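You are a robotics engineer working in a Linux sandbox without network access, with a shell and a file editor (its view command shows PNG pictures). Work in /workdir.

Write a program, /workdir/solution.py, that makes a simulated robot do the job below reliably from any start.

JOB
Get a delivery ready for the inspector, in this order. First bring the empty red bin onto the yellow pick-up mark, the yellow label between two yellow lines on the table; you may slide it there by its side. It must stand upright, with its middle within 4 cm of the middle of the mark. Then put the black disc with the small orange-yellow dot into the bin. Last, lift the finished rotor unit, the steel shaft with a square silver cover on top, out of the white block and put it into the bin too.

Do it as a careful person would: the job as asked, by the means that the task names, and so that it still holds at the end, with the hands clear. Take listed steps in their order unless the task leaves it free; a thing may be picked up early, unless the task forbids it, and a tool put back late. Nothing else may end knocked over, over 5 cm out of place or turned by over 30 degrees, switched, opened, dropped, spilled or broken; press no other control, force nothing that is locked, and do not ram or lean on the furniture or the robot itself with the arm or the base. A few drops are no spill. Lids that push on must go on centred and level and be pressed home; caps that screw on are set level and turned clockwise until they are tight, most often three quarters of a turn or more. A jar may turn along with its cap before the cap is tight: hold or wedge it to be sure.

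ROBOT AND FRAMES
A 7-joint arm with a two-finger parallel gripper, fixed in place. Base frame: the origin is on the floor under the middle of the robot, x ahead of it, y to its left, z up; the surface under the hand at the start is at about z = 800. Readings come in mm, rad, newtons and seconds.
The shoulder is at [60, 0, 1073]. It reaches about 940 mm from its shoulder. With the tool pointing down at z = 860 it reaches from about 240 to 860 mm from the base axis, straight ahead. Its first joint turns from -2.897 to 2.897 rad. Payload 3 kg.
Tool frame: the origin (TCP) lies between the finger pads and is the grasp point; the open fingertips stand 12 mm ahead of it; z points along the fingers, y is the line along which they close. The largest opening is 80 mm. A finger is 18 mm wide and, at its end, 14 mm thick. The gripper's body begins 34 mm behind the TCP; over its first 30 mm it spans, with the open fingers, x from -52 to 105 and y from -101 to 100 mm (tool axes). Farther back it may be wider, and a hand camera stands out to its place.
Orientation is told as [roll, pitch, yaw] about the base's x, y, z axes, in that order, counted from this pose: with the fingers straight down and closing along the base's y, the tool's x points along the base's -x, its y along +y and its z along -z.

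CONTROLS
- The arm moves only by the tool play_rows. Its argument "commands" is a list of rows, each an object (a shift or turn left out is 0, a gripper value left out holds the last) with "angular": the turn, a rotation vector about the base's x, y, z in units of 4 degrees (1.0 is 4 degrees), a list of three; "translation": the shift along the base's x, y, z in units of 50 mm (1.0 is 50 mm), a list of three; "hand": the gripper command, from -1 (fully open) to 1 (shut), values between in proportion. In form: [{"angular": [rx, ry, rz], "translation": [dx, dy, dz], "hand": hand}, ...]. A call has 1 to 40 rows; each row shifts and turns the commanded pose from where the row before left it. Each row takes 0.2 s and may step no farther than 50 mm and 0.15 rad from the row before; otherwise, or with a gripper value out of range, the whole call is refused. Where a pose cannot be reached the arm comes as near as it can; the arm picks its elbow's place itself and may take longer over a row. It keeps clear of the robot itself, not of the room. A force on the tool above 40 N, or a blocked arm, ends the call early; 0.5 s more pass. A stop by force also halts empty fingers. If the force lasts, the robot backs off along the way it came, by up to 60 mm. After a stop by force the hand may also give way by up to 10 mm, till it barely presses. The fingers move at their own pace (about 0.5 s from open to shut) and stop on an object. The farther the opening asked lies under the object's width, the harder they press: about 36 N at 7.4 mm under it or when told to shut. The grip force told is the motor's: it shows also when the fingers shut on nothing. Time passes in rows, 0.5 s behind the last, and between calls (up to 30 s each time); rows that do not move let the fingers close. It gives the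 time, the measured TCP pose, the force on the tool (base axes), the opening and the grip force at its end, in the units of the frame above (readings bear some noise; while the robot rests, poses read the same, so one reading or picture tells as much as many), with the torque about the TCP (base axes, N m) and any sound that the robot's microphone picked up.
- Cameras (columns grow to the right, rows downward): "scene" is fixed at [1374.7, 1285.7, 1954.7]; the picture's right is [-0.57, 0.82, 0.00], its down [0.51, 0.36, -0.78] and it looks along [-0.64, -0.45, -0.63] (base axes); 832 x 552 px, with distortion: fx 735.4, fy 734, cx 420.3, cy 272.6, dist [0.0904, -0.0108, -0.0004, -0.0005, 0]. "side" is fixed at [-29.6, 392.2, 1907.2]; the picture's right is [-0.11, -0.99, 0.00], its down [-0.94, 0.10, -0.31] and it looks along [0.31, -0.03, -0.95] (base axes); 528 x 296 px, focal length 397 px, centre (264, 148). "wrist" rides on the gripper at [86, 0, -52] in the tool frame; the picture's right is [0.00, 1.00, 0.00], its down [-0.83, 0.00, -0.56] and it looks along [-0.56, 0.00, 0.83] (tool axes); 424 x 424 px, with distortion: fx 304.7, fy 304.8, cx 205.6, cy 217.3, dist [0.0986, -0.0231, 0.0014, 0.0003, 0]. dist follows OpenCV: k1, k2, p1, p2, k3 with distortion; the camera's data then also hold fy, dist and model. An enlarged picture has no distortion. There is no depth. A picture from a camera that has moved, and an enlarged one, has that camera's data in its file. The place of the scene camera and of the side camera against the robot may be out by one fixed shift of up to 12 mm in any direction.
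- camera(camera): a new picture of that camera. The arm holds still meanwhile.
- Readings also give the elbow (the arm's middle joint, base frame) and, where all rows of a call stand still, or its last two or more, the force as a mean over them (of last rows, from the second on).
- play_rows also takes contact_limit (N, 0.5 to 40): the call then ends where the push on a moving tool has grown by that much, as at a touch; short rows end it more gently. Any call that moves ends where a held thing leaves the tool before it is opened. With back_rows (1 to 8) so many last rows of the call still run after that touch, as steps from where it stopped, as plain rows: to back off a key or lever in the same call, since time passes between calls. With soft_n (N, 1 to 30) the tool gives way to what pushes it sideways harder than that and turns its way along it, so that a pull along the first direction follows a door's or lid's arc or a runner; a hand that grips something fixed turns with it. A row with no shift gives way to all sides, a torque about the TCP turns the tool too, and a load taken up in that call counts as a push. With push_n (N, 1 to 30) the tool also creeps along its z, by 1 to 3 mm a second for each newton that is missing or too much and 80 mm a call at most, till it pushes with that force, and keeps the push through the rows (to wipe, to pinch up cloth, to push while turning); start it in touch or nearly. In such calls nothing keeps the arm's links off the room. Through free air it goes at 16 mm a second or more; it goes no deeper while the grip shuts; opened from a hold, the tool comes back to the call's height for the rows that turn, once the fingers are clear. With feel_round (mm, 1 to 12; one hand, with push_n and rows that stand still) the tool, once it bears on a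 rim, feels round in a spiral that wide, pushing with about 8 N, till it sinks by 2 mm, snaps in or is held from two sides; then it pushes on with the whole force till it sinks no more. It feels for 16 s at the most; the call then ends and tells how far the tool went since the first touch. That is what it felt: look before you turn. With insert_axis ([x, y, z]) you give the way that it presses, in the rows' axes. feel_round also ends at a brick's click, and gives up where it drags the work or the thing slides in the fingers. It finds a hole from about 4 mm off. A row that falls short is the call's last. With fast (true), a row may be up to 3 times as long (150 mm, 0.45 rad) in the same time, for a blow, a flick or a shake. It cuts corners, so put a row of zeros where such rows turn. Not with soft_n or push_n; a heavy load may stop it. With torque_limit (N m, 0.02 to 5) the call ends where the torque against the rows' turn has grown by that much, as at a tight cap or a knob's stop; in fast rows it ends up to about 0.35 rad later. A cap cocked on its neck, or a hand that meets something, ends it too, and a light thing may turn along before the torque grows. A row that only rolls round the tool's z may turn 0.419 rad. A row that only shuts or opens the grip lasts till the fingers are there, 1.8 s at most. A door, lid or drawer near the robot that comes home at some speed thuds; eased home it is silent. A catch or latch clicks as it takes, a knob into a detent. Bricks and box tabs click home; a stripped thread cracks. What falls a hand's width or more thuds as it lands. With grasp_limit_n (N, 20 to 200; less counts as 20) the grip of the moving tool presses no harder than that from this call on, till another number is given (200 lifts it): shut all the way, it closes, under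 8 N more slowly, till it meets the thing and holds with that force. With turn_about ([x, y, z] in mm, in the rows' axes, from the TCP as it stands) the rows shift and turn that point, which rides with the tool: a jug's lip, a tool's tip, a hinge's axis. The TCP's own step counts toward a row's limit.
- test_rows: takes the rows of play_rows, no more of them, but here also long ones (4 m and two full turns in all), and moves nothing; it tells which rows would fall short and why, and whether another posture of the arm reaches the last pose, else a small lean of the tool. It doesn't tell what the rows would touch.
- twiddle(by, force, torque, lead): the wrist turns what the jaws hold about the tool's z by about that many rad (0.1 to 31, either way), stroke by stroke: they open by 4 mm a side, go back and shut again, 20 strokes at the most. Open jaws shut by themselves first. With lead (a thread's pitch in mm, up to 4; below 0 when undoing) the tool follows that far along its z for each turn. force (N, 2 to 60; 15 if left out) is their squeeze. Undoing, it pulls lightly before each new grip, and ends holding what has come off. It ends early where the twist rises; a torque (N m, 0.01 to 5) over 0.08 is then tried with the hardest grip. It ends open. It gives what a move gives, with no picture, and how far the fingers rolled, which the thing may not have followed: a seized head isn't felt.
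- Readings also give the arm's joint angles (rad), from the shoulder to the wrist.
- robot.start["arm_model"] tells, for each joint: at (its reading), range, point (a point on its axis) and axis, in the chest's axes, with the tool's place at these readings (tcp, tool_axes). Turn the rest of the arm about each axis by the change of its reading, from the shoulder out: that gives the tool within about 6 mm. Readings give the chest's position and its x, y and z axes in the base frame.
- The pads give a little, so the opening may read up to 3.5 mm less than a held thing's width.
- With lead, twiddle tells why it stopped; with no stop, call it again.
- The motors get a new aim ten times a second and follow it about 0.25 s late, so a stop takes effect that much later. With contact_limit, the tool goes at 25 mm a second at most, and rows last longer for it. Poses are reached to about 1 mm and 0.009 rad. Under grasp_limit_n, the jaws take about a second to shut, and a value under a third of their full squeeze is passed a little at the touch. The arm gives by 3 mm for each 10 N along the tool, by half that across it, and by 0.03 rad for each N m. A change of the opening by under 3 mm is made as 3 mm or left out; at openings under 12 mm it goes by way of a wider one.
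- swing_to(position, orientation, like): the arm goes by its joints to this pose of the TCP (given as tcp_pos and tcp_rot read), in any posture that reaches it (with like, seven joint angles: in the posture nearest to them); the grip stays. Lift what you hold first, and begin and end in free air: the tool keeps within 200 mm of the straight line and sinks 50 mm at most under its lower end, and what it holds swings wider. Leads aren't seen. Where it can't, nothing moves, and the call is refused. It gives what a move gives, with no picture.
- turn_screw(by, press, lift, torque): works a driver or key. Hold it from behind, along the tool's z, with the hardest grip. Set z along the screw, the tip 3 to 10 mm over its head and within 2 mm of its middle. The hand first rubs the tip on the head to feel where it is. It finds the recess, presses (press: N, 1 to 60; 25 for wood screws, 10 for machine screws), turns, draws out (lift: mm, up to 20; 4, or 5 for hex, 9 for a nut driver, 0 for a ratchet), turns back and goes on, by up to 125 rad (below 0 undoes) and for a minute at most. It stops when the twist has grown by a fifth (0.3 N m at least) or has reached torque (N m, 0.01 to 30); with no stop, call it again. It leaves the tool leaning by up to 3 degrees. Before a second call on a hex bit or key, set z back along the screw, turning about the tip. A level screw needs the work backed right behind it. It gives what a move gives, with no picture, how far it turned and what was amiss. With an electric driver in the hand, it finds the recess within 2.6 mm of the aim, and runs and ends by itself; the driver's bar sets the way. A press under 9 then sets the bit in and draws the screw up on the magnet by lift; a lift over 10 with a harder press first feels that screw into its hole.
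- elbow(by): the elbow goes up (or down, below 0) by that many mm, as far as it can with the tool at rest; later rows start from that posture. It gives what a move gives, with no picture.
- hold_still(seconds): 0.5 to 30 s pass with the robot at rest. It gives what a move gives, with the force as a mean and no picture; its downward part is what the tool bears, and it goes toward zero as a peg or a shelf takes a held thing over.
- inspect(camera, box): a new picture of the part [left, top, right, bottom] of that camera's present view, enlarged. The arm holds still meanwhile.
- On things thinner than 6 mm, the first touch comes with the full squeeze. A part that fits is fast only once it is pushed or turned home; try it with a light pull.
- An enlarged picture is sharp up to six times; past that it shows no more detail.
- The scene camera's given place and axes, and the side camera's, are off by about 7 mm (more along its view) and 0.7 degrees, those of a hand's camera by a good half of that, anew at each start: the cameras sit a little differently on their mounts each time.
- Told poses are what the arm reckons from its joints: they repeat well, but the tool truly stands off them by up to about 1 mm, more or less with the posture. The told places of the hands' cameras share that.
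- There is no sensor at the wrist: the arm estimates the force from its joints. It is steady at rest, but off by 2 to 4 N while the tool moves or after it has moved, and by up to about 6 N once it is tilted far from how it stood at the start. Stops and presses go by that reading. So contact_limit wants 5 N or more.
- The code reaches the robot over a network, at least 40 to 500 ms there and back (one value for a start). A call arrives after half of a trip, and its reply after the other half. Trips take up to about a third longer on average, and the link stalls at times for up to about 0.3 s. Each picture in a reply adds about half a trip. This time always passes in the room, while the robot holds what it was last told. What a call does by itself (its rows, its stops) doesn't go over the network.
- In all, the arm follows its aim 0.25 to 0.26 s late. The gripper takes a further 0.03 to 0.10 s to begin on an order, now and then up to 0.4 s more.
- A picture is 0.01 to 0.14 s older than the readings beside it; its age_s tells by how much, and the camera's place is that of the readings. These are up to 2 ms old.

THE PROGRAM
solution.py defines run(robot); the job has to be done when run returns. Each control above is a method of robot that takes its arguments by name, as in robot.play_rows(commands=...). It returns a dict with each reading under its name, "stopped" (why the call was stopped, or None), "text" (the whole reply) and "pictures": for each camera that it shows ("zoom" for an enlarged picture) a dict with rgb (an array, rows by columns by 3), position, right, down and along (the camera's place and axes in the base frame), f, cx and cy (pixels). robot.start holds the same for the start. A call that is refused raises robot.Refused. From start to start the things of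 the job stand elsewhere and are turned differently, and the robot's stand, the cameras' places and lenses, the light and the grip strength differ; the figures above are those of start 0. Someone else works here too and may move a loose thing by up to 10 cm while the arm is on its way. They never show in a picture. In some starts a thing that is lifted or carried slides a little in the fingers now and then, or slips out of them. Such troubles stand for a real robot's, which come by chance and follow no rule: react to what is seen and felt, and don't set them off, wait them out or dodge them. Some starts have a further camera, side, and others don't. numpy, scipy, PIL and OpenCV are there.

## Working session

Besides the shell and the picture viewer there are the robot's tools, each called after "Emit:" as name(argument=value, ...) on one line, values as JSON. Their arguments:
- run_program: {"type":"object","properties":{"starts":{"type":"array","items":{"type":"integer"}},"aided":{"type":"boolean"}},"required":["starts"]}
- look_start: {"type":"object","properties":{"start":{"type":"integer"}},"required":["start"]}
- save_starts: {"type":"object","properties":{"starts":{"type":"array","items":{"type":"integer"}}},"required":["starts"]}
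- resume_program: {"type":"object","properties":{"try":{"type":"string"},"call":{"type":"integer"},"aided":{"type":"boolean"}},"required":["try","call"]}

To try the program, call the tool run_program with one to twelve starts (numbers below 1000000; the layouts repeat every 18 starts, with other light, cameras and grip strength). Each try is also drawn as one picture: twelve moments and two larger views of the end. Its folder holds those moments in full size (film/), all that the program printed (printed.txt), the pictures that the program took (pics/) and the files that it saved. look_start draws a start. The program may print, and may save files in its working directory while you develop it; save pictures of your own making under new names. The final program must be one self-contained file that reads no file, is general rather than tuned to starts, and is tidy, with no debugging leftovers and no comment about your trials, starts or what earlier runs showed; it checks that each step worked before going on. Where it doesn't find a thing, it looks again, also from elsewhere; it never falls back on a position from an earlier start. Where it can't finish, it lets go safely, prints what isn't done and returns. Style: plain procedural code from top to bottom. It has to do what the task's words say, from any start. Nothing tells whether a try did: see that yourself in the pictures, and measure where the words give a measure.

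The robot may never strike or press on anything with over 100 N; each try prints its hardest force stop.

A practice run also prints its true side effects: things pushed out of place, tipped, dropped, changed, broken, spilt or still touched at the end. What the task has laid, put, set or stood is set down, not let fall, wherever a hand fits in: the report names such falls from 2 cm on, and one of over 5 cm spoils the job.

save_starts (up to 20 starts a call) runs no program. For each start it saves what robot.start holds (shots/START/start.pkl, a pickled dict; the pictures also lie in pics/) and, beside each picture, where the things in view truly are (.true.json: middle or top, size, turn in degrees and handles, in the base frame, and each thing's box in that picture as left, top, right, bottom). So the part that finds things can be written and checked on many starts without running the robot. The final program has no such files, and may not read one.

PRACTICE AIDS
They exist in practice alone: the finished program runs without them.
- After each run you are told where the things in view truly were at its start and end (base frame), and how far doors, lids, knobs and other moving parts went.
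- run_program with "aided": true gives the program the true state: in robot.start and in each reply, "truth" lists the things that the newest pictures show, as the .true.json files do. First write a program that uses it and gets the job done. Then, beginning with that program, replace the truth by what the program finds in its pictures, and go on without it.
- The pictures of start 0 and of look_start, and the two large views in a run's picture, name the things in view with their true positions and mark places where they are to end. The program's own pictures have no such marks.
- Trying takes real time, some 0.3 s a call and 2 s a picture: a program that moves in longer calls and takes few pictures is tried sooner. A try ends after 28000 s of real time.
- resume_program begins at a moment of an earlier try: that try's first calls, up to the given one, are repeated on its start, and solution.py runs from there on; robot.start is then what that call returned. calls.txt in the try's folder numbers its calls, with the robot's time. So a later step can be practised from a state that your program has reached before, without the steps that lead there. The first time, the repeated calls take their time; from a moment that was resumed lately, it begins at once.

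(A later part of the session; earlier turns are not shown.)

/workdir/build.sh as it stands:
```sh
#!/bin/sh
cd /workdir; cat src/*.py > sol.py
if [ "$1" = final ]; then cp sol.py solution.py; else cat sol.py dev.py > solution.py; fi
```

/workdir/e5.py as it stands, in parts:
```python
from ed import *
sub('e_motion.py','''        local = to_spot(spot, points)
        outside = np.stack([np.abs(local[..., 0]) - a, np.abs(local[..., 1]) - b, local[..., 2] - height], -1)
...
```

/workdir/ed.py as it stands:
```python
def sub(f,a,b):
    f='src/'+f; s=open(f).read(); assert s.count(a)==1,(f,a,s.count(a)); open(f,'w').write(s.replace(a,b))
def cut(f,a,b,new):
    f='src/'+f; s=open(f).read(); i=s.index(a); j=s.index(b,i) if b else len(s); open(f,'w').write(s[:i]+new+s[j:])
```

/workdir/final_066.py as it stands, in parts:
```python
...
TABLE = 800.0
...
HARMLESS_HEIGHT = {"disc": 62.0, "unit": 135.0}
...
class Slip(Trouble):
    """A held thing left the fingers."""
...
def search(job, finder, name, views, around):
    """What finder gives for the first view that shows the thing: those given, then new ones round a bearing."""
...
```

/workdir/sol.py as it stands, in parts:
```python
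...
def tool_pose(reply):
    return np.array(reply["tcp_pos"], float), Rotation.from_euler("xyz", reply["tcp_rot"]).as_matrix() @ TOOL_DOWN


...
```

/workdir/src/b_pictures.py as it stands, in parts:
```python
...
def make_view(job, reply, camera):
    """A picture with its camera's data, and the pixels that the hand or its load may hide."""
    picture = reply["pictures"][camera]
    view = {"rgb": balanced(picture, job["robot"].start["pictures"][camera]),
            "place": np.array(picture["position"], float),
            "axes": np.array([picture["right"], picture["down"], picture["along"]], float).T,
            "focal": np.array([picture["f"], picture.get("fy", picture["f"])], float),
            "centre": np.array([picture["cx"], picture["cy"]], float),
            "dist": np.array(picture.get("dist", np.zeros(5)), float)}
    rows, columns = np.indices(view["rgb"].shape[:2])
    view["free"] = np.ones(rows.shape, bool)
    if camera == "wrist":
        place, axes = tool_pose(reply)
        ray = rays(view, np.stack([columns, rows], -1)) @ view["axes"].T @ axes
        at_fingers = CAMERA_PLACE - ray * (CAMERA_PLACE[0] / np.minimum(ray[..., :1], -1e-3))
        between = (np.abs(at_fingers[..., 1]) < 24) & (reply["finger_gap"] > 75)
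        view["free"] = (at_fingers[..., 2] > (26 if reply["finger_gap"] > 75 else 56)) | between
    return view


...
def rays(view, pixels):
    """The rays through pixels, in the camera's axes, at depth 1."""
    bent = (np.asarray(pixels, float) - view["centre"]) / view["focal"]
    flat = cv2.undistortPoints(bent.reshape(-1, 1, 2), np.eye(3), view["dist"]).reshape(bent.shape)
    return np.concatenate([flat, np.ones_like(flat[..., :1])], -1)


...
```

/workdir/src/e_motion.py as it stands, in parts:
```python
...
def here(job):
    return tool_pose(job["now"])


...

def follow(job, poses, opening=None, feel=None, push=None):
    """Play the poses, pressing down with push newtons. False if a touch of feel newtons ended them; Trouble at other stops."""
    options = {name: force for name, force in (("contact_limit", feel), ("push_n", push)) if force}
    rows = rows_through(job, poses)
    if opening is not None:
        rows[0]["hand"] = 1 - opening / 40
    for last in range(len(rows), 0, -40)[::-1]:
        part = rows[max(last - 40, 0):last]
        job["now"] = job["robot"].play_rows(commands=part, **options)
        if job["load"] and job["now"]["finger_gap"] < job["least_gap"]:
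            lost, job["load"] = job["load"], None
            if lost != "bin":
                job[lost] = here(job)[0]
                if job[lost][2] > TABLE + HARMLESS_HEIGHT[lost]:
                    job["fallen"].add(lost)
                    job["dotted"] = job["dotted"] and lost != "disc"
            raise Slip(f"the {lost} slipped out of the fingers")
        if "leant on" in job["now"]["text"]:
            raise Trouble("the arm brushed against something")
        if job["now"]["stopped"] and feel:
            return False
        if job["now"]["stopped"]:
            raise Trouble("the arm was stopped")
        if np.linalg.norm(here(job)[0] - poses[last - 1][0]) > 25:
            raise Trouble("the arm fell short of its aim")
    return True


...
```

Emit:
resume_program(try="066_start148", call=47)

```text
start 148: the program ran to its end; ended at 111 s after 1 calls; force stops 0; side effects: test disc was dropped, not set down; test disc was let fall 7 cm into its place; picture: runs/067_start148/film.png
truly, at the start (base frame, mm): red bin middle [396.0, 246.0, 850.0], turned -15.0 degrees; yellow pick-up mark top [812.0, 40.0, 800.0], turned -90.0 degrees; test disc middle [396.0, 580.0, 806.0], turned 13.0 degrees; pressed rotor unit middle [527.0, 472.0, 886.0], turned -90.0 degrees; back cover of the pressed unit middle [527.0, 472.0, 949.0], turned to 0.0 degrees (shut 0.0, open 360.0)
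truly, at the end (base frame, mm): red bin middle [812.0, 40.0, 850.0], turned -90.0 degrees; yellow pick-up mark top [812.0, 40.0, 800.0], turned -90.0 degrees; test disc middle [812.0, 77.0, 810.0], turned -60.0 degrees; pressed rotor unit middle [527.0, 472.0, 886.0], turned -90.0 degrees; bench scale middle [460.0, -43.0, 809.0], turned -90.0 degrees; arbor press ram middle [710.0, -200.0, 1123.0], slid to 0.0 (shut 0.0, open 39.0); red emergency stop middle [665.0, 445.0, 858.0], slid to 0.0 (shut 0.0, open 8.0)
truly, parts that move: back cover of the pressed unit turns from 0 (shut) to 360 (open) degrees: 0 at the start, 0 to 0 on the way, 0 at the end; bench scale tare button slides from 0 (shut) to 2 (open) mm: -0 at the start, -0 to -0 on the way, -0 at the end; red emergency stop slides from 0 (shut) to 8 (open) mm: 0 at the start, 0 to 0 on the way, 0 at the end; press power switch turns from 0 (shut) to 90 (open) degrees: 90 at the start, 90 to 90 on the way, 90 at the end; arbor press ram slides from 0 (shut) to 39 (open) mm: 0 at the start, 0 to 0 on the way, 0 at the end; arbor press lever turns from 0 (shut) to 90 (open) degrees: -0 at the start, -0 to -0 on the way, -0 at the end; press button slides from 0 (shut) to 4 (open) mm: -0 at the start, -0 to -0 on the way, -0 at the end; back button slides from 0 (shut) to 4 (open) mm: -0 at the start, -0 to -0 on the way, -0 at the end
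clock: 110.1
tcp_pos: [814.7, 69.3, 861.7]
tcp_rot: [0.039, 0.001, -1.58]
wrist_force: [0.0, -1.4, 0.3]
ft_torque: [0.08, 0.17, 0.2]
finger_gap: 0.0
finger_force: 22.7
joint angles: [0.286, 0.908, -0.281, 1.267, 0.265, 0.965, 1.545]
elbow: [351.9, 62.0, 1205.0]
joints allow a turn about the tool's z of: [0.698, -5.585]
chest position: [-0.1, 0.1, 1072.9]
chest axes: [[1.0, 0.0, 0.0], [0.0, 1.0, 0.0], [0.0, 0.0, 1.0]]
stopped in row 15: the held thing left the tool; the commanded pose is now the measured one
clock: 111.0
tcp_pos: [814.7, 69.4, 861.5]
tcp_rot: [0.036, 0.002, -1.58]
wrist_force: [-0.5, -1.1, -0.2]
mean force: [-0.52, -1.18, -0.18]
ft_torque: [0.06, 0.12, 0.21]
finger_gap: 0.0
finger_force: 23.2
joint angles: [0.286, 0.909, -0.281, 1.265, 0.265, 0.965, 1.545]
elbow: [351.9, 62.0, 1205.0]
joints allow a turn about the tool's z of: [0.698, -5.585]
chest position: [-0.1, 0.1, 1072.9]
chest axes: [[1.0, 0.0, 0.0], [0.0, 1.0, 0.0], [0.0, 0.0, 1.0]]
```

```bash
cd /workdir && ./build.sh final && cmp solution.py final_066.py && echo restored
```

```text
restored
```

```bash
cd /workdir && cat > e6.py <<'EOF'
from ed import *
sub('e_motion.py','''def follow(job, poses, opening=None, feel=None, push=None):''','''def note_slip(job, poses):
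    """Note where the load left the hand, and whether from high up: the arm runs on for about two rows after a slip."""
    lost, job["load"] = job["load"], None
    if lost != "bin":
        job[lost], places = here(job)[0], np.array([place for place, _ in poses])
        row = np.linalg.norm(places - job[lost], axis=1).argmin()
        if places[max(row - 2, 0):row + 1, 2].max() > TABLE + HARMLESS_HEIGHT[lost]:
            job["fallen"].add(lost)
            job["dotted"] = job["dotted"] and lost != "disc"
    return Slip(f"the {lost} slipped out of the fingers")


def follow(job, poses, opening=None, feel=None, push=None):''')
cut('e_motion.py','''            lost, job["load"] = job["load"], None
            if lost != "bin":
                job[lost] = here(job)[0]
''','''        if "leant on" in''','''            raise note_slip(job, poses)
''')
EOF
PYTHONPATH=. python e6.py && ./build.sh final && diff solution.py final_066.py; cat > chk.py <<'EOF'
import ast,re,collections
src=open('solution.py').read(); t=ast.parse(src)
loads=collections.Counter(n.id for n in ast.walk(t) if isinstance(n,ast.Name) and isinstance(n.ctx,ast.Load))
for n in t.body:
    names=[n.name] if isinstance(n,(ast.FunctionDef,ast.ClassDef)) else [a.asname or a.name for a in n.names] if isinstance(n,(ast.Import,ast.ImportFrom)) else [x.id for g in n.targets for x in ast.walk(g) if isinstance(x,ast.Name)] if isinstance(n,ast.Assign) else []
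    for k in names:
        if not loads[k] and k!='run': print('unused',k)
for f in ast.walk(t):
    if isinstance(f,ast.FunctionDef):
        st={n.id for n in ast.walk(f) if isinstance(n,ast.Name) and isinstance(n.ctx,ast.Store)}|{a.arg for a in f.args.args}
        ld={n.id for n in ast.walk(f) if isinstance(n,ast.Name) and isinstance(n.ctx,ast.Load)}
        if st-ld-{'_'}: print(f.name,st-ld-{'_'})
print(len(src.splitlines()),max(map(len,src.splitlines())),[l for l in src.splitlines() if re.search(r'open\(|truth|pickle|trial',l)])
EOF
python chk.py
```

```text
588,599d587
< def note_slip(job, poses):
<     """Note where the load left the hand, and whether from high up: the arm runs on for about two rows after a slip."""
<     lost, job["load"] = job["load"], None
<     if lost != "bin":
<         job[lost], places = here(job)[0], np.array([place for place, _ in poses])
<         row = np.linalg.norm(places - job[lost], axis=1).argmin()
<         if places[max(row - 2, 0):row + 1, 2].max() > TABLE + HARMLESS_HEIGHT[lost]:
<             job["fallen"].add(lost)
<             job["dotted"] = job["dotted"] and lost != "disc"
<     return Slip(f"the {lost} slipped out of the fingers")
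< 
< 
610c598,604
<             raise note_slip(job, poses)
---
>             lost, job["load"] = job["load"], None
>             if lost != "bin":
>                 job[lost] = here(job)[0]
>                 if job[lost][2] > TABLE + HARMLESS_HEIGHT[lost]:
>                     job["fallen"].add(lost)
>                     job["dotted"] = job["dotted"] and lost != "disc"
>             raise Slip(f"the {lost} slipped out of the fingers")
make_view {'place'}
find_fixtures {'votes'}
1305 127 []
```

```bash
cd /workdir && cat > e7.py <<'EOF'
from ed import *
sub('b_pictures.py','''        place, axes = tool_pose(reply)
        ray = rays(view, np.stack([columns, rows], -1)) @ view["axes"].T @ axes
''','''        ray = rays(view, np.stack([columns, rows], -1)) @ view["axes"].T @ tool_pose(reply)[1]
''')
EOF
PYTHONPATH=. python e7.py && ./build.sh final && python chk.py && cp solution.py final_068.py && cp -r src src_bak11
```

```text
find_fixtures {'votes'}
1304 127 []
```

Emit:
run_program(starts=[152,153,154,155,156,157,158,159,160,161,162,163])

```text
start 152: the program ran to its end; ended at 201 s after 102 calls; force stops 0; side effects: none; picture: runs/068_start152/film.png
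truly, at the start (base frame, mm): red bin middle [295.0, 479.0, 850.0], turned 123.0 degrees; yellow pick-up mark top [511.0, 567.0, 800.0], turned -45.0 degrees; test disc middle [26.0, 494.0, 806.0], turned -125.0 degrees; pressed rotor unit middle [65.0, 610.0, 886.0], turned -45.0 degrees; arbor press ram middle [608.0, 325.0, 1123.0], slid to 0.0 (shut 0.0, open 39.0); arbor press lever middle [644.0, 298.0, 1228.0], turned to -0.0 degrees (shut 0.0, open 90.0); bench scale middle [382.0, 198.0, 809.0], turned -45.0 degrees; back cover of the pressed unit middle [65.0, 610.0, 949.0], turned to 0.0 degrees (shut 0.0, open 360.0)
truly, at the end (base frame, mm): red bin middle [512.0, 568.0, 850.0], turned 136.0 degrees; yellow pick-up mark top [511.0, 567.0, 800.0], turned -45.0 degrees; test disc middle [493.0, 589.0, 810.0], turned 123.0 degrees; pressed rotor unit middle [518.0, 549.0, 831.0], turned -128.0 degrees; arbor press ram middle [608.0, 325.0, 1123.0], slid to 0.0 (shut 0.0, open 39.0); arbor press lever middle [644.0, 298.0, 1228.0], turned to -0.0 degrees (shut 0.0, open 90.0); back cover of the pressed unit middle [562.0, 592.0, 846.0], turned to 1.4 degrees (shut 0.0, open 360.0)
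truly, parts that move: arbor press ram slides from 0 (shut) to 39 (open) mm: 0 at the start, 0 to 0 on the way, 0 at the end; arbor press lever turns from 0 (shut) to 90 (open) degrees: -0 at the start, -0 to -0 on the way, -0 at the end; back cover of the pressed unit turns from 0 (shut) to 360 (open) degrees: 0 at the start, -1.1 to 1.4 on the way, 1.4 at the end; red emergency stop slides from 0 (shut) to 8 (open) mm: 0 at the start, 0 to 0 on the way, 0 at the end; press power switch turns from 0 (shut) to 90 (open) degrees: 90 at the start, 90 to 90 on the way, 90 at the end; counter reset button slides from 0 (shut) to 4 (open) mm: -0 at the start, -0 to -0 on the way, -0 at the end; press button slides from 0 (shut) to 4 (open) mm: -0 at the start, -0 to -0 on the way, -0 at the end; back button slides from 0 (shut) to 4 (open) mm: -0 at the start, -0 to -0 on the way, -0 at the end
Trouble: the disc slipped out of the fingers.
Trouble: the disc slipped out of the fingers.
Done: the bin is on the mark, with the disc and the unit in it.

start 153: the program ran to its end; ended at 178 s after 76 calls; force stops 0; side effects: none; picture: runs/068_start153/film.png
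truly, at the start (base frame, mm): red bin middle [371.0, 412.0, 850.0], turned -136.0 degrees; yellow pick-up mark top [617.0, 602.0, 800.0], turned -45.0 degrees; test disc middle [240.0, 332.0, 806.0], turned 145.0 degrees; pressed rotor unit middle [202.0, 576.0, 886.0], turned -45.0 degrees; back cover of the pressed unit middle [202.0, 576.0, 949.0], turned to 0.0 degrees (shut 0.0, open 360.0); arbor press ram middle [714.0, 361.0, 1123.0], slid to 0.0 (shut 0.0, open 39.0); arbor press lever middle [751.0, 333.0, 1228.0], turned to -0.0 degrees (shut 0.0, open 90.0); white unit stand middle [202.0, 576.0, 834.0], turned -45.0 degrees; bench scale middle [518.0, 165.0, 809.0], turned -45.0 degrees
truly, at the end (base frame, mm): red bin middle [599.0, 584.0, 850.0], turned 135.0 degrees; yellow pick-up mark top [617.0, 602.0, 800.0], turned -45.0 degrees; test disc middle [581.0, 605.0, 810.0], turned 101.0 degrees; pressed rotor unit middle [604.0, 565.0, 831.0], turned -125.0 degrees; arbor press ram middle [714.0, 361.0, 1123.0], slid to 0.0 (shut 0.0, open 39.0); arbor press lever middle [751.0, 333.0, 1228.0], turned to -0.0 degrees (shut 0.0, open 90.0); back cover of the pressed unit middle [647.0, 608.0, 846.0], turned to 0.8 degrees (shut 0.0, open 360.0)
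truly, parts that move: back cover of the pressed unit turns from 0 (shut) to 360 (open) degrees: 0 at the start, 0 to 2 on the way, 0.8 at the end; arbor press ram slides from 0 (shut) to 39 (open) mm: 0 at the start, 0 to 0 on the way, 0 at the end; arbor press lever turns from 0 (shut) to 90 (open) degrees: -0 at the start, -0 to -0 on the way, -0 at the end; red emergency stop slides from 0 (shut) to 8 (open) mm: 0 at the start, 0 to 0 on the way, 0 at the end; bench scale tare button slides from 0 (shut) to 2 (open) mm: -0 at the start, -0 to -0 on the way, -0 at the end; press power switch turns from 0 (shut) to 90 (open) degrees: 90 at the start, 90 to 90 on the way, 90 at the end; counter reset button slides from 0 (shut) to 4 (open) mm: -0 at the start, -0 to -0 on the way, -0 at the end; press button slides from 0 (shut) to 4 (open) mm: -0 at the start, -0 to -0 on the way, -0 at the end
Done: the bin is on the mark, with the disc and the unit in it.

start 154: the program ran to its end; ended at 147 s after 72 calls; force stops 0; side effects: none; picture: runs/068_start154/film.png
truly, at the start (base frame, mm): red bin middle [271.0, 471.0, 850.0], turned -28.0 degrees; yellow pick-up mark top [581.0, 638.0, 800.0], turned -45.0 degrees; test disc middle [205.0, 631.0, 806.0], turned -60.0 degrees; pressed rotor unit middle [116.0, 699.0, 886.0], turned -45.0 degrees; arbor press ram middle [679.0, 396.0, 1123.0], slid to 0.0 (shut 0.0, open 39.0); bench scale middle [433.0, 288.0, 809.0], turned -45.0 degrees; bench scale tare button middle [411.0, 188.0, 819.0], slid to -0.0 (shut 0.0, open 2.0); back cover of the pressed unit middle [116.0, 699.0, 949.0], turned to 0.0 degrees (shut 0.0, open 360.0); arbor press lever middle [715.0, 369.0, 1228.0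], turned to -0.0 degrees (shut 0.0, open 90.0)
truly, at the end (base frame, mm): red bin middle [561.0, 627.0, 850.0], turned -44.0 degrees; yellow pick-up mark top [581.0, 638.0, 800.0], turned -45.0 degrees; test disc middle [554.0, 665.0, 810.0], turned 136.0 degrees; pressed rotor unit middle [571.0, 604.0, 831.0], turned -122.0 degrees; arbor press ram middle [679.0, 396.0, 1123.0], slid to 0.0 (shut 0.0, open 39.0); arbor press lever middle [715.0, 369.0, 1228.0], turned to -0.0 degrees (shut 0.0, open 90.0); back cover of the pressed unit middle [613.0, 648.0, 846.0], turned to 0.3 degrees (shut 0.0, open 360.0); bench scale middle [433.0, 288.0, 809.0], turned -45.0 degrees
truly, parts that move: arbor press ram slides from 0 (shut) to 39 (open) mm: 0 at the start, 0 to 0 on the way, 0 at the end; bench scale tare button slides from 0 (shut) to 2 (open) mm: -0 at the start, -0 to -0 on the way, -0 at the end; back cover of the pressed unit turns from 0 (shut) to 360 (open) degrees: 0 at the start, 0 to 5.3 on the way, 0.3 at the end; arbor press lever turns from 0 (shut) to 90 (open) degrees: -0 at the start, -0 to -0 on the way, -0 at the end; red emergency stop slides from 0 (shut) to 8 (open) mm: 0 at the start, 0 to 0 on the way, 0 at the end; press power switch turns from 0 (shut) to 90 (open) degrees: 90 at the start, 90 to 90 on the way, 90 at the end; counter reset button slides from 0 (shut) to 4 (open) mm: -0 at the start, -0 to -0 on the way, -0 at the end; press button slides from 0 (shut) to 4 (open) mm: -0 at the start, -0 to -0 on the way, -0 at the end
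Trouble: the disc slipped out of the fingers.
Done: the bin is on the mark, with the disc and the unit in it.

start 155: the program ran to its end; ended at 179 s after 81 calls; force stops 0; side effects: none; picture: runs/068_start155/film.png
truly, at the start (base frame, mm): red bin middle [310.0, 766.0, 850.0], turned -123.0 degrees; yellow pick-up mark top [546.0, 673.0, 800.0], turned -45.0 degrees; test disc middle [150.0, 459.0, 806.0], turned -71.0 degrees; pressed rotor unit middle [51.0, 765.0, 886.0], turned -45.0 degrees; back cover of the pressed unit middle [51.0, 765.0, 949.0], turned to 0.0 degrees (shut 0.0, open 360.0); white unit stand middle [51.0, 765.0, 834.0], turned -45.0 degrees
truly, at the end (base frame, mm): red bin middle [527.0, 657.0, 850.0], turned 135.0 degrees; yellow pick-up mark top [546.0, 673.0, 800.0], turned -45.0 degrees; test disc middle [513.0, 685.0, 810.0], turned -131.0 degrees; pressed rotor unit middle [533.0, 636.0, 831.0], turned -137.0 degrees; arbor press ram middle [643.0, 432.0, 1123.0], slid to 0.0 (shut 0.0, open 39.0); arbor press lever middle [680.0, 404.0, 1228.0], turned to -0.0 degrees (shut 0.0, open 90.0); back cover of the pressed unit middle [577.0, 679.0, 846.0], turned to 3.3 degrees (shut 0.0, open 360.0); bench scale middle [368.0, 354.0, 809.0], turned -45.0 degrees
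truly, parts that move: back cover of the pressed unit turns from 0 (shut) to 360 (open) degrees: 0 at the start, -0.7 to 3.3 on the way, 3.3 at the end; arbor press ram slides from 0 (shut) to 39 (open) mm: 0 at the start, 0 to 0 on the way, 0 at the end; red emergency stop slides from 0 (shut) to 8 (open) mm: 0 at the start, 0 to 0 on the way, 0 at the end; press power switch turns from 0 (shut) to 90 (open) degrees: 90 at the start, 90 to 90 on the way, 90 at the end; counter reset button slides from 0 (shut) to 4 (open) mm: -0 at the start, -0 to -0 on the way, -0 at the end; arbor press lever turns from 0 (shut) to 90 (open) degrees: -0 at the start, -0 to -0 on the way, -0 at the end; press button slides from 0 (shut) to 4 (open) mm: -0 at the start, -0 to -0 on the way, -0 at the end; back button slides from 0 (shut) to 4 (open) mm: -0 at the start, -0 to -0 on the way, -0 at the end
Done: the bin is on the mark, with the disc and the unit in it.

start 156: the program ran to its end; ended at 279 s after 139 calls; force stops 0; side effects: none; picture: runs/068_start156/film.png
truly, at the start (base frame, mm): red bin middle [467.0, 559.0, 850.0], turned 51.0 degrees; yellow pick-up mark top [581.0, 567.0, 800.0], turned -45.0 degrees; test disc middle [-13.0, 518.0, 806.0], turned -49.0 degrees; pressed rotor unit middle [128.0, 617.0, 886.0], turned -45.0 degrees; back cover of the pressed unit middle [128.0, 617.0, 949.0], turned to 0.0 degrees (shut 0.0, open 360.0); white unit stand middle [128.0, 617.0, 834.0], turned -45.0 degrees; red emergency stop middle [191.0, 750.0, 858.0], slid to 0.0 (shut 0.0, open 8.0); press power switch middle [124.0, 761.0, 844.0], turned to 90.0 degrees (shut 0.0, open 90.0); arbor press ram middle [679.0, 325.0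, 1123.0], slid to 0.0 (shut 0.0, open 39.0)
truly, at the end (base frame, mm): red bin middle [580.0, 571.0, 850.0], turned 136.0 degrees; yellow pick-up mark top [581.0, 567.0, 800.0], turned -45.0 degrees; test disc middle [562.0, 593.0, 810.0], turned -119.0 degrees; pressed rotor unit middle [584.0, 553.0, 831.0], turned -128.0 degrees; arbor press ram middle [679.0, 325.0, 1123.0], slid to 0.0 (shut 0.0, open 39.0); arbor press lever middle [715.0, 298.0, 1228.0], turned to -0.0 degrees (shut 0.0, open 90.0); back cover of the pressed unit middle [627.0, 597.0, 846.0], turned to 1.6 degrees (shut 0.0, open 360.0)
truly, parts that move: back cover of the pressed unit turns from 0 (shut) to 360 (open) degrees: 0 at the start, 0 to 1.7 on the way, 1.6 at the end; red emergency stop slides from 0 (shut) to 8 (open) mm: 0 at the start, 0 to 0 on the way, 0 at the end; press power switch turns from 0 (shut) to 90 (open) degrees: 90 at the start, 90 to 90 on the way, 90 at the end; arbor press ram slides from 0 (shut) to 39 (open) mm: 0 at the start, 0 to 0 on the way, 0 at the end; arbor press lever turns from 0 (shut) to 90 (open) degrees: -0 at the start, -0 to -0 on the way, -0 at the end; counter reset button slides from 0 (shut) to 4 (open) mm: -0 at the start, -0 to -0 on the way, -0 at the end; press button slides from 0 (shut) to 4 (open) mm: -0 at the start, -0 to -0 on the way, -0 at the end; bench scale tare button slides from 0 (shut) to 2 (open) mm: -0 at the start, -0 to -0 on the way, -0 at the end
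Trouble: the fingers missed the bin's wall.
Trouble: the disc slipped out of the fingers.
Trouble: the disc slipped out of the fingers.
Trouble: the disc slipped out of the fingers.
Trouble: the arm was stopped.
Trouble: the disc slipped out of the fingers.
Done: the bin is on the mark, with the disc and the unit in it.

start 157: the program ran to its end; ended at 199 s after 90 calls; force stops 0; side effects: none; picture: runs/068_start157/film.png
truly, at the start (base frame, mm): red bin middle [794.0, 172.0, 850.0], turned 2.0 degrees; yellow pick-up mark top [812.0, 40.0, 800.0], turned -90.0 degrees; test disc middle [379.0, 540.0, 806.0], turned -109.0 degrees; pressed rotor unit middle [527.0, 442.0, 886.0], turned -90.0 degrees; arbor press ram middle [710.0, -200.0, 1123.0], slid to 0.0 (shut 0.0, open 39.0); bench scale middle [460.0, -73.0, 809.0], turned -90.0 degrees; bench scale tare button middle [374.0, -128.0, 819.0], slid to -0.0 (shut 0.0, open 2.0)
truly, at the end (base frame, mm): red bin middle [809.0, 43.0, 850.0], turned 90.0 degrees; yellow pick-up mark top [812.0, 40.0, 800.0], turned -90.0 degrees; test disc middle [813.0, 72.0, 810.0], turned 150.0 degrees; pressed rotor unit middle [797.0, 23.0, 831.0], turned -176.0 degrees; arbor press ram middle [710.0, -200.0, 1123.0], slid to 0.0 (shut 0.0, open 39.0); back cover of the pressed unit middle [858.0, 20.0, 846.0], turned to 1.4 degrees (shut 0.0, open 360.0); bench scale middle [460.0, -73.0, 809.0], turned -90.0 degrees
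truly, parts that move: arbor press ram slides from 0 (shut) to 39 (open) mm: 0 at the start, 0 to 0 on the way, 0 at the end; bench scale tare button slides from 0 (shut) to 2 (open) mm: -0 at the start, -0 to -0 on the way, -0 at the end; back cover of the pressed unit turns from 0 (shut) to 360 (open) degrees: 0 at the start, 0 to 1.4 on the way, 1.4 at the end; red emergency stop slides from 0 (shut) to 8 (open) mm: 0 at the start, 0 to 0 on the way, 0 at the end; press power switch turns from 0 (shut) to 90 (open) degrees: 90 at the start, 90 to 90 on the way, 90 at the end; counter reset button slides from 0 (shut) to 4 (open) mm: -0 at the start, -0 to -0 on the way, -0 at the end; press button slides from 0 (shut) to 4 (open) mm: -0 at the start, -0 to -0 on the way, -0 at the end; back button slides from 0 (shut) to 4 (open) mm: -0 at the start, -0 to -0 on the way, -0 at the end
Trouble: the disc slipped out of the fingers.
Trouble: the unit slipped out of the fingers.
Done: the bin is on the mark, with the disc and the unit in it.

start 158: the program ran to its end; ended at 192 s after 78 calls; force stops 0; side effects: none; picture: runs/068_start158/film.png
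truly, at the start (base frame, mm): red bin middle [610.0, 87.0, 850.0], turned -30.0 degrees; yellow pick-up mark top [762.0, 90.0, 800.0], turned -90.0 degrees; test disc middle [339.0, 408.0, 806.0], turned -41.0 degrees; pressed rotor unit middle [477.0, 331.0, 886.0], turned -90.0 degrees; back cover of the pressed unit middle [477.0, 331.0, 949.0], turned to 0.0 degrees (shut 0.0, open 360.0); white unit stand middle [477.0, 331.0, 834.0], turned -90.0 degrees
truly, at the end (base frame, mm): red bin middle [762.0, 90.0, 850.0], turned -90.0 degrees; yellow pick-up mark top [762.0, 90.0, 800.0], turned -90.0 degrees; test disc middle [763.0, 120.0, 810.0], turned -116.0 degrees; pressed rotor unit middle [751.0, 73.0, 831.0], turned 154.0 degrees; arbor press ram middle [660.0, -150.0, 1123.0], slid to 0.0 (shut 0.0, open 39.0); arbor press lever middle [666.0, -195.0, 1228.0], turned to -0.0 degrees (shut 0.0, open 90.0); back cover of the pressed unit middle [812.0, 73.0, 846.0], turned to 9.3 degrees (shut 0.0, open 360.0)
truly, parts that move: back cover of the pressed unit turns from 0 (shut) to 360 (open) degrees: 0 at the start, 0 to 9.3 on the way, 9.3 at the end; arbor press ram slides from 0 (shut) to 39 (open) mm: 0 at the start, 0 to 0 on the way, 0 at the end; arbor press lever turns from 0 (shut) to 90 (open) degrees: -0 at the start, -0 to -0 on the way, -0 at the end; red emergency stop slides from 0 (shut) to 8 (open) mm: 0 at the start, 0 to 0 on the way, 0 at the end; press power switch turns from 0 (shut) to 90 (open) degrees: 90 at the start, 90 to 90 on the way, 90 at the end; counter reset button slides from 0 (shut) to 4 (open) mm: -0 at the start, -0 to -0 on the way, -0 at the end; bench scale tare button slides from 0 (shut) to 2 (open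) mm: -0 at the start, -0 to -0 on the way, -0 at the end; balancer lid turns from 0 (shut) to 95 (open) degrees: -0 at the start, -0 to -0 on the way, -0 at the end
Done: the bin is on the mark, with the disc and the unit in it.

start 159: the program ran to its end; ended at 201 s after 102 calls; force stops 0; side effects: none; picture: runs/068_start159/film.png
truly, at the start (base frame, mm): red bin middle [355.0, 321.0, 850.0], turned -57.0 degrees; yellow pick-up mark top [511.0, 638.0, 800.0], turned -45.0 degrees; test disc middle [49.0, 440.0, 806.0], turned 35.0 degrees; pressed rotor unit middle [170.0, 575.0, 886.0], turned -45.0 degrees; arbor press lever middle [644.0, 368.0, 1228.0], turned to -0.0 degrees (shut 0.0, open 90.0); arbor press ram middle [608.0, 396.0, 1123.0], slid to 0.0 (shut 0.0, open 39.0); gauge probe middle [632.0, 4.0, 955.0], slid to -0.0 (shut 0.0, open 60.0); bench scale middle [487.0, 163.0, 809.0], turned -45.0 degrees; bench scale tare button middle [465.0, 64.0, 819.0], slid to -0.0 (shut 0.0, open 2.0); gauge measure button middle [540.0, 19.0, 842.0], slid to -0.0 (shut 0.0, open 4.0)
truly, at the end (base frame, mm): red bin middle [515.0, 640.0, 850.0], turned -45.0 degrees; yellow pick-up mark top [511.0, 638.0, 800.0], turned -45.0 degrees; test disc middle [497.0, 664.0, 810.0], turned -40.0 degrees; pressed rotor unit middle [522.0, 619.0, 831.0], turned -148.0 degrees; arbor press ram middle [608.0, 396.0, 1123.0], slid to 0.0 (shut 0.0, open 39.0); arbor press lever middle [644.0, 368.0, 1228.0], turned to -0.0 degrees (shut 0.0, open 90.0); back cover of the pressed unit middle [565.0, 663.0, 846.0], turned to 5.9 degrees (shut 0.0, open 360.0); white unit stand middle [173.0, 571.0, 834.0], turned -45.0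 degrees
truly, parts that move: arbor press lever turns from 0 (shut) to 90 (open) degrees: -0 at the start, -0 to -0 on the way, -0 at the end; arbor press ram slides from 0 (shut) to 39 (open) mm: 0 at the start, 0 to 0 on the way, 0 at the end; gauge probe slides from 0 (shut) to 60 (open) mm: -0 at the start, -0 to -0 on the way, -0 at the end; bench scale tare button slides from 0 (shut) to 2 (open) mm: -0 at the start, -0 to -0 on the way, -0 at the end; gauge measure button slides from 0 (shut) to 4 (open) mm: -0 at the start, -0 to -0 on the way, -0 at the end; back cover of the pressed unit turns from 0 (shut) to 360 (open) degrees: 0 at the start, 0 to 6.5 on the way, 5.9 at the end; red emergency stop slides from 0 (shut) to 8 (open) mm: 0 at the start, 0 to 0 on the way, 0 at the end; press power switch turns from 0 (shut) to 90 (open) degrees: 90 at the start, 90 to 90 on the way, 90 at the end
Trouble: the disc slipped out of the fingers.
Trouble: the disc slipped out of the fingers.
Done: the bin is on the mark, with the disc and the unit in it.

start 160: the program ran to its end; ended at 149 s after 74 calls; force stops 0; side effects: none; picture: runs/068_start160/film.png
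truly, at the start (base frame, mm): red bin middle [496.0, 614.0, 850.0], turned 125.0 degrees; yellow pick-up mark top [581.0, 638.0, 800.0], turned -45.0 degrees; test disc middle [166.0, 530.0, 806.0], turned -63.0 degrees; pressed rotor unit middle [138.0, 678.0, 886.0], turned -45.0 degrees; back cover of the pressed unit middle [138.0, 678.0, 949.0], turned to 0.0 degrees (shut 0.0, open 360.0); white unit stand middle [138.0, 678.0, 834.0], turned -45.0 degrees
truly, at the end (base frame, mm): red bin middle [563.0, 620.0, 850.0], turned 135.0 degrees; yellow pick-up mark top [581.0, 638.0, 800.0], turned -45.0 degrees; test disc middle [543.0, 638.0, 810.0], turned -168.0 degrees; pressed rotor unit middle [571.0, 597.0, 831.0], turned -175.0 degrees; arbor press ram middle [679.0, 396.0, 1123.0], slid to 0.0 (shut 0.0, open 39.0); arbor press lever middle [715.0, 369.0, 1228.0], turned to -0.0 degrees (shut 0.0, open 90.0); back cover of the pressed unit middle [615.0, 640.0, 846.0], turned to 13.5 degrees (shut 0.0, open 360.0); bench scale middle [455.0, 267.0, 809.0], turned -45.0 degrees
truly, parts that move: back cover of the pressed unit turns from 0 (shut) to 360 (open) degrees: 0 at the start, 0 to 13.5 on the way, 13.5 at the end; arbor press ram slides from 0 (shut) to 39 (open) mm: 0 at the start, 0 to 0 on the way, 0 at the end; arbor press lever turns from 0 (shut) to 90 (open) degrees: -0 at the start, -0 to -0 on the way, -0 at the end; red emergency stop slides from 0 (shut) to 8 (open) mm: 0 at the start, 0 to 0 on the way, 0 at the end; bench scale tare button slides from 0 (shut) to 2 (open) mm: -0 at the start, -0 to -0 on the way, -0 at the end; press power switch turns from 0 (shut) to 90 (open) degrees: 90 at the start, 90 to 90 on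 the way, 90 at the end; counter reset button slides from 0 (shut) to 4 (open) mm: -0 at the start, -0 to -0 on the way, -0 at the end; press button slides from 0 (shut) to 4 (open) mm: -0 at the start, -0 to -0 on the way, -0 at the end
Done: the bin is on the mark, with the disc and the unit in it.

start 161: the program ran to its end; ended at 187 s after 86 calls; force stops 0; side effects: none; picture: runs/068_start161/film.png
truly, at the start (base frame, mm): red bin middle [465.0, 515.0, 850.0], turned 138.0 degrees; yellow pick-up mark top [510.0, 638.0, 800.0], turned -45.0 degrees; test disc middle [232.0, 585.0, 806.0], turned 26.0 degrees; pressed rotor unit middle [154.0, 670.0, 886.0], turned -45.0 degrees; arbor press ram middle [608.0, 396.0, 1123.0], slid to 0.0 (shut 0.0, open 39.0); arbor press lever middle [644.0, 369.0, 1228.0], turned to -0.0 degrees (shut 0.0, open 90.0); bench scale middle [471.0, 259.0, 809.0], turned -45.0 degrees; bench scale tare button middle [449.0, 159.0, 819.0], slid to -0.0 (shut 0.0, open 2.0); gauge measure button middle [540.0, 19.0, 842.0], slid to -0.0 (shut 0.0, open 4.0)
truly, at the end (base frame, mm): red bin middle [512.0, 640.0, 850.0], turned 134.0 degrees; yellow pick-up mark top [510.0, 638.0, 800.0], turned -45.0 degrees; test disc middle [493.0, 665.0, 810.0], turned -154.0 degrees; pressed rotor unit middle [515.0, 620.0, 831.0], turned -144.0 degrees; arbor press ram middle [608.0, 396.0, 1123.0], slid to 0.0 (shut 0.0, open 39.0); arbor press lever middle [644.0, 369.0, 1228.0], turned to -0.0 degrees (shut 0.0, open 90.0); back cover of the pressed unit middle [559.0, 662.0, 846.0], turned to 4.7 degrees (shut 0.0, open 360.0)
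truly, parts that move: arbor press ram slides from 0 (shut) to 39 (open) mm: 0 at the start, 0 to 0 on the way, 0 at the end; arbor press lever turns from 0 (shut) to 90 (open) degrees: -0 at the start, -0 to -0 on the way, -0 at the end; bench scale tare button slides from 0 (shut) to 2 (open) mm: -0 at the start, -0 to -0 on the way, -0 at the end; gauge measure button slides from 0 (shut) to 4 (open) mm: -0 at the start, -0 to -0 on the way, -0 at the end; back cover of the pressed unit turns from 0 (shut) to 360 (open) degrees: 0 at the start, 0 to 4.7 on the way, 4.7 at the end; red emergency stop slides from 0 (shut) to 8 (open) mm: 0 at the start, 0 to 0 on the way, 0 at the end; press power switch turns from 0 (shut) to 90 (open) degrees: 90 at the start, 90 to 90 on the way, 90 at the end; counter reset button slides from 0 (shut) to 4 (open) mm: -0 at the start, -0 to -0 on the way, -0 at the end
Trouble: the fingers missed the bin's wall.
Done: the bin is on the mark, with the disc and the unit in it.

start 162: the program ran to its end; ended at 170 s after 71 calls; force stops 0; side effects: none; picture: runs/068_start162/film.png
truly, at the start (base frame, mm): red bin middle [327.0, 630.0, 850.0], turned -42.0 degrees; yellow pick-up mark top [546.0, 602.0, 800.0], turned -45.0 degrees; test disc middle [211.0, 284.0, 806.0], turned 129.0 degrees; pressed rotor unit middle [110.0, 635.0, 886.0], turned -45.0 degrees; arbor press ram middle [643.0, 361.0, 1123.0], slid to 0.0 (shut 0.0, open 39.0); arbor press lever middle [680.0, 333.0, 1228.0], turned to -0.0 degrees (shut 0.0, open 90.0); bench scale middle [427.0, 223.0, 809.0], turned -45.0 degrees; bench scale tare button middle [405.0, 124.0, 819.0], slid to -0.0 (shut 0.0, open 2.0);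 gauge probe middle [668.0, -31.0, 955.0], slid to -0.0 (shut 0.0, open 60.0); gauge measure button middle [575.0, -16.0, 842.0], slid to -0.0 (shut 0.0, open 4.0)
truly, at the end (base frame, mm): red bin middle [547.0, 605.0, 850.0], turned -44.0 degrees; yellow pick-up mark top [546.0, 602.0, 800.0], turned -45.0 degrees; test disc middle [527.0, 627.0, 810.0], turned 99.0 degrees; pressed rotor unit middle [550.0, 587.0, 831.0], turned -164.0 degrees; arbor press ram middle [643.0, 361.0, 1123.0], slid to 0.0 (shut 0.0, open 39.0); arbor press lever middle [680.0, 333.0, 1228.0], turned to -0.0 degrees (shut 0.0, open 90.0); back cover of the pressed unit middle [592.0, 631.0, 846.0], turned to 10.6 degrees (shut 0.0, open 360.0)
truly, parts that move: arbor press ram slides from 0 (shut) to 39 (open) mm: 0 at the start, 0 to 0 on the way, 0 at the end; arbor press lever turns from 0 (shut) to 90 (open) degrees: -0 at the start, -0 to -0 on the way, -0 at the end; bench scale tare button slides from 0 (shut) to 2 (open) mm: -0 at the start, -0 to -0 on the way, -0 at the end; gauge probe slides from 0 (shut) to 60 (open) mm: -0 at the start, -0 to -0 on the way, -0 at the end; gauge measure button slides from 0 (shut) to 4 (open) mm: -0 at the start, -0 to -0 on the way, -0 at the end; back cover of the pressed unit turns from 0 (shut) to 360 (open) degrees: 0 at the start, 0 to 10.6 on the way, 10.6 at the end; red emergency stop slides from 0 (shut) to 8 (open) mm: 0 at the start, 0 to 0 on the way, 0 at the end; press power switch turns from 0 (shut) to 90 (open) degrees: 90 at the start, 90 to 90 on the way, 90 at the end
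Done: the bin is on the mark, with the disc and the unit in it.

start 163: the program ran to its end; ended at 168 s after 75 calls; force stops 0; side effects: none; picture: runs/068_start163/film.png
truly, at the start (base frame, mm): red bin middle [676.0, 140.0, 850.0], turned -6.0 degrees; yellow pick-up mark top [812.0, -10.0, 800.0], turned -90.0 degrees; test disc middle [422.0, 553.0, 806.0], turned 146.0 degrees; pressed rotor unit middle [527.0, 424.0, 886.0], turned -90.0 degrees; back cover of the pressed unit middle [527.0, 424.0, 949.0], turned to 0.0 degrees (shut 0.0, open 360.0)
truly, at the end (base frame, mm): red bin middle [814.0, -13.0, 850.0], turned -89.0 degrees; yellow pick-up mark top [812.0, -10.0, 800.0], turned -90.0 degrees; test disc middle [815.0, 15.0, 810.0], turned 71.0 degrees; pressed rotor unit middle [802.0, -36.0, 831.0], turned 160.0 degrees; arbor press ram middle [710.0, -250.0, 1123.0], slid to 0.0 (shut 0.0, open 39.0); arbor press lever middle [716.0, -295.0, 1228.0], turned to -0.0 degrees (shut 0.0, open 90.0); back cover of the pressed unit middle [863.0, -36.0, 846.0], turned to 7.7 degrees (shut 0.0, open 360.0); bench scale middle [460.0, -91.0, 809.0], turned -90.0 degrees
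truly, parts that move: back cover of the pressed unit turns from 0 (shut) to 360 (open) degrees: 0 at the start, 0 to 7.7 on the way, 7.7 at the end; arbor press ram slides from 0 (shut) to 39 (open) mm: 0 at the start, 0 to 0 on the way, 0 at the end; arbor press lever turns from 0 (shut) to 90 (open) degrees: -0 at the start, -0 to -0 on the way, -0 at the end; red emergency stop slides from 0 (shut) to 8 (open) mm: 0 at the start, 0 to 0 on the way, 0 at the end; press power switch turns from 0 (shut) to 90 (open) degrees: 90 at the start, 90 to 90 on the way, 90 at the end; counter reset button slides from 0 (shut) to 4 (open) mm: -0 at the start, -0 to -0 on the way, -0 at the end; bench scale tare button slides from 0 (shut) to 2 (open) mm: -0 at the start, -0 to -0 on the way, -0 at the end; back button slides from 0 (shut) to 4 (open) mm: -0 at the start, -0 to -0 on the way, -0 at the end
Done: the bin is on the mark, with the disc and the unit in it.
```

```bash
cd /workdir; python - <<'EOF'
import numpy as np
from PIL import Image, ImageDraw
E={152:((512,568),(511,567)),153:((599,584),(617,602)),154:((561,627),(581,638)),155:((527,657),(546,673)),156:((580,571),(581,567)),157:((809,43),(812,40)),158:((762,90),(762,90)),159:((515,640),(511,638)),160:((563,620),(581,638)),161:((512,640),(510,638)),162:((547,605),(546,602)),163:((814,-13),(812,-10))}
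print({s:round(float(np.hypot(*np.subtract(*v)))) for s,v in E.items()})
import glob
W=Image.new('RGB',(4*300,3*300))
for k,s in enumerate(E):
    f=sorted(glob.glob(f'runs/068_start{s}/pics/*wrist.png'))[-1]
    im=Image.open(f).convert('RGB').resize((300,300)); ImageDraw.Draw(im).text((4,4),str(s),fill='yellow'); W.paste(im,(k%4*300,k//4*300))
W.save('v/a.png')
EOF
awk '{printf "%s:%s:%s ", $1,$2,substr($4,1,1)}' runs/068_start156/calls.txt
```

```text
{152: 1, 153: 25, 154: 23, 155: 25, 156: 4, 157: 4, 158: 0, 159: 4, 160: 25, 161: 3, 162: 3, 163: 4}
1:2.3:p 2:2.5:c 3:4.2:p 4:4.3:c 5:10.8:p 6:11.0:c 7:18.0:p 8:18.1:c 9:24.5:p 10:24.6:c 11:26.1:p 12:29.0:p 13:30.0:p 14:31.0:p 15:32.7:p 16:34.0:p 17:36.1:p 18:36.3:c 19:38.7:p 20:38.8:c 21:40.4:p 22:43.3:p 23:44.4:p 24:45.8:p 25:49.9:p 26:51.0:p 27:53.4:p 28:54.5:p 29:55.7:p 30:59.0:p 31:59.1:c 32:59.6:c 33:65.4:p 34:67.0:s 35:67.1:c 36:74.0:p 37:75.4:p 38:78.4:p 39:80.0:p 40:83.1:p 41:85.1:p 42:86.3:p 43:89.2:p 44:89.3:c 45:89.8:c 46:94.8:p 47:94.9:c 48:96.3:p 49:96.4:c 50:102.8:p 51:104.2:p 52:107.3:p 53:108.8:p 54:111.5:p 55:113.5:p 56:114.8:p 57:117.2:p 58:117.4:c 59:117.8:c 60:122.5:p 61:122.7:c 62:124.3:p 63:124.4:c 64:131.2:p 65:132.6:p 66:135.7:p 67:137.2:p 68:140.6:p 69:142.6:p 70:143.9:p 71:146.7:p 72:147.0:c 73:147.5:c 74:152.0:p 75:153.5:s 76:153.7:c 77:155.3:p 78:155.4:c 79:162.3:p 80:163.7:p 81:166.8:p 82:168.3:p 83:169.8:p 84:171.8:p 85:173.0:p 86:175.3:p 87:175.4:c 88:175.9:c 89:180.5:p 90:180.6:c 91:187.3:p 92:188.8:p 93:191.8:p 94:193.3:p 95:196.4:p 96:196.5:c 97:199.5:p 98:201.3:p 99:204.2:p 100:205.0:p 101:206.5:p 102:208.9:p 103:210.1:p 104:213.4:p 105:213.5:c 106:214.0:c 107:218.2:p 108:218.3:c 109:222.7:p 110:222.9:c 111:223.3:c 112:226.1:p 113:226.2:c 114:227.9:p 115:231.1:p 116:232.4:p 117:235.1:p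 118:236.1:p 119:238.3:p 120:240.5:p 121:240.7:c 122:246.8:p 123:247.7:p 124:250.1:p 125:253.1:p 126:255.6:p 127:257.4:p 128:258.6:p 129:262.4:p 130:262.6:c 131:263.0:c 132:267.1:p 133:267.3:c 134:269.0:p 135:269.1:c 136:270.9:p 137:271.0:c 138:278.4:p 139:278.6:c 
```

View /workdir/v/a.png

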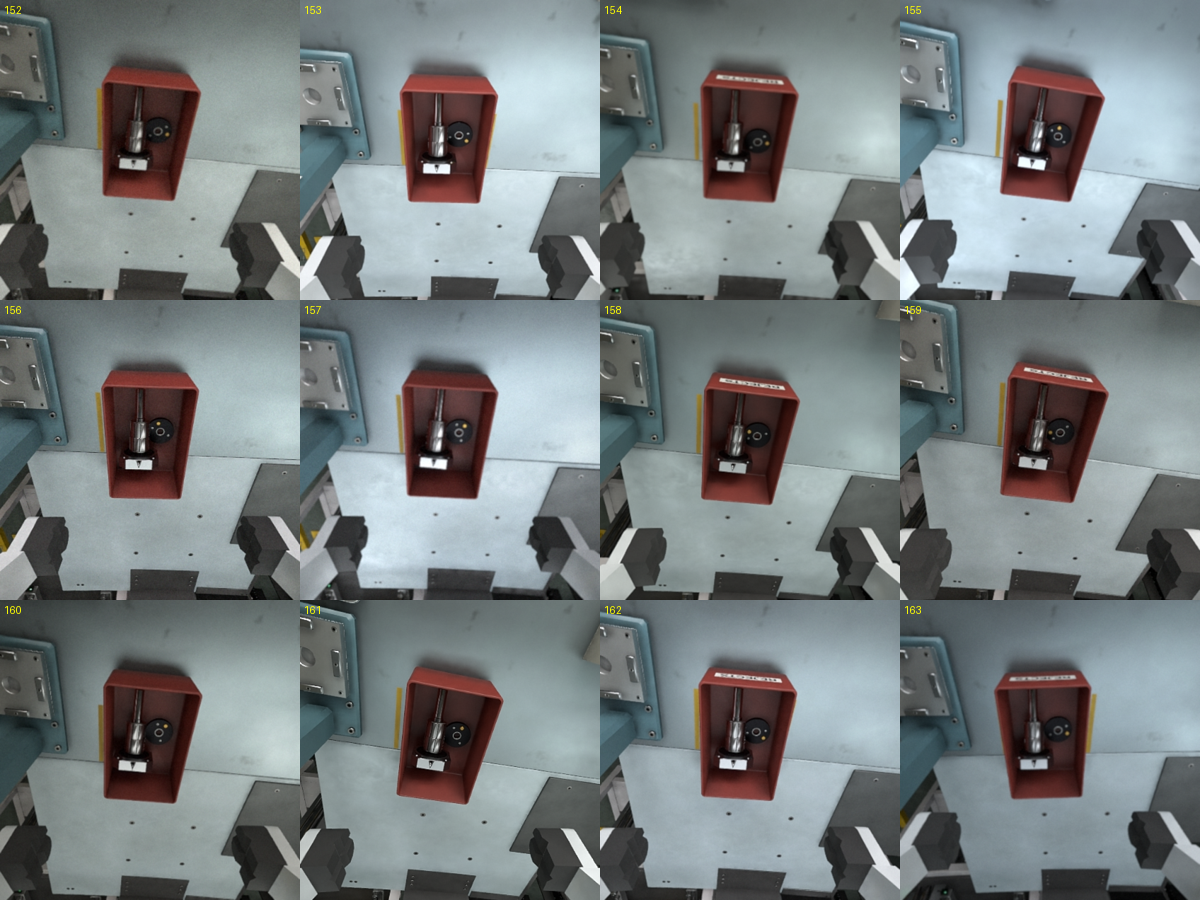

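```bash
cd /workdir && cat > solution.py <<'EOF'
def run(robot):
    print({key: robot.start[key] for key in ("clock", "tcp_pos", "wrist_force", "finger_gap", "finger_force", "stopped")})
EOF
```

```text
(no output)
```

Emit:
resume_program(try="068_start156", call=83)

```text
start 156: the program ran to its end; ended at 170 s after 0 calls; force stops 0; side effects: none; picture: runs/069_start156/film.png
truly, at the start (base frame, mm): red bin middle [467.0, 559.0, 850.0], turned 51.0 degrees; yellow pick-up mark top [581.0, 567.0, 800.0], turned -45.0 degrees; test disc middle [-13.0, 518.0, 806.0], turned -49.0 degrees; pressed rotor unit middle [128.0, 617.0, 886.0], turned -45.0 degrees; back cover of the pressed unit middle [128.0, 617.0, 949.0], turned to 0.0 degrees (shut 0.0, open 360.0); white unit stand middle [128.0, 617.0, 834.0], turned -45.0 degrees; red emergency stop middle [191.0, 750.0, 858.0], slid to 0.0 (shut 0.0, open 8.0); press power switch middle [124.0, 761.0, 844.0], turned to 90.0 degrees (shut 0.0, open 90.0); arbor press ram middle [679.0, 325.0, 1123.0], slid to 0.0 (shut 0.0, open 39.0)
truly, at the end (base frame, mm): red bin middle [580.0, 571.0, 850.0], turned 136.0 degrees; yellow pick-up mark top [581.0, 567.0, 800.0], turned -45.0 degrees; test disc middle [300.0, 517.0, 806.0], turned -73.0 degrees; pressed rotor unit middle [128.0, 617.0, 886.0], turned -45.0 degrees; white unit stand middle [128.0, 617.0, 834.0], turned -45.0 degrees; back cover of the pressed unit middle [128.0, 617.0, 949.0], turned to 0.0 degrees (shut 0.0, open 360.0); red emergency stop middle [191.0, 750.0, 858.0], slid to 0.0 (shut 0.0, open 8.0); press power switch middle [124.0, 761.0, 844.0], turned to 90.0 degrees (shut 0.0, open 90.0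); bench scale middle [445.0, 206.0, 809.0], turned -45.0 degrees; bench scale tare button middle [423.0, 106.0, 819.0], slid to -0.0 (shut 0.0, open 2.0)
truly, parts that move: back cover of the pressed unit turns from 0 (shut) to 360 (open) degrees: 0 at the start, 0 to 0 on the way, 0 at the end; red emergency stop slides from 0 (shut) to 8 (open) mm: 0 at the start, 0 to 0 on the way, 0 at the end; press power switch turns from 0 (shut) to 90 (open) degrees: 90 at the start, 90 to 90 on the way, 90 at the end; arbor press ram slides from 0 (shut) to 39 (open) mm: 0 at the start, 0 to 0 on the way, 0 at the end; arbor press lever turns from 0 (shut) to 90 (open) degrees: -0 at the start, -0 to -0 on the way, -0 at the end; bench scale tare button slides from 0 (shut) to 2 (open) mm: -0 at the start, -0 to -0 on the way, -0 at the end
{'clock': 169.8, 'tcp_pos': [299.8, 517.9, 841.0], 'wrist_force': [0.8, -0.1, -1.8], 'finger_gap': 49.5, 'finger_force': 0.0, 'stopped': 'stopped in row 5: the held thing left the tool; the commanded pose is now the measured one'}
```

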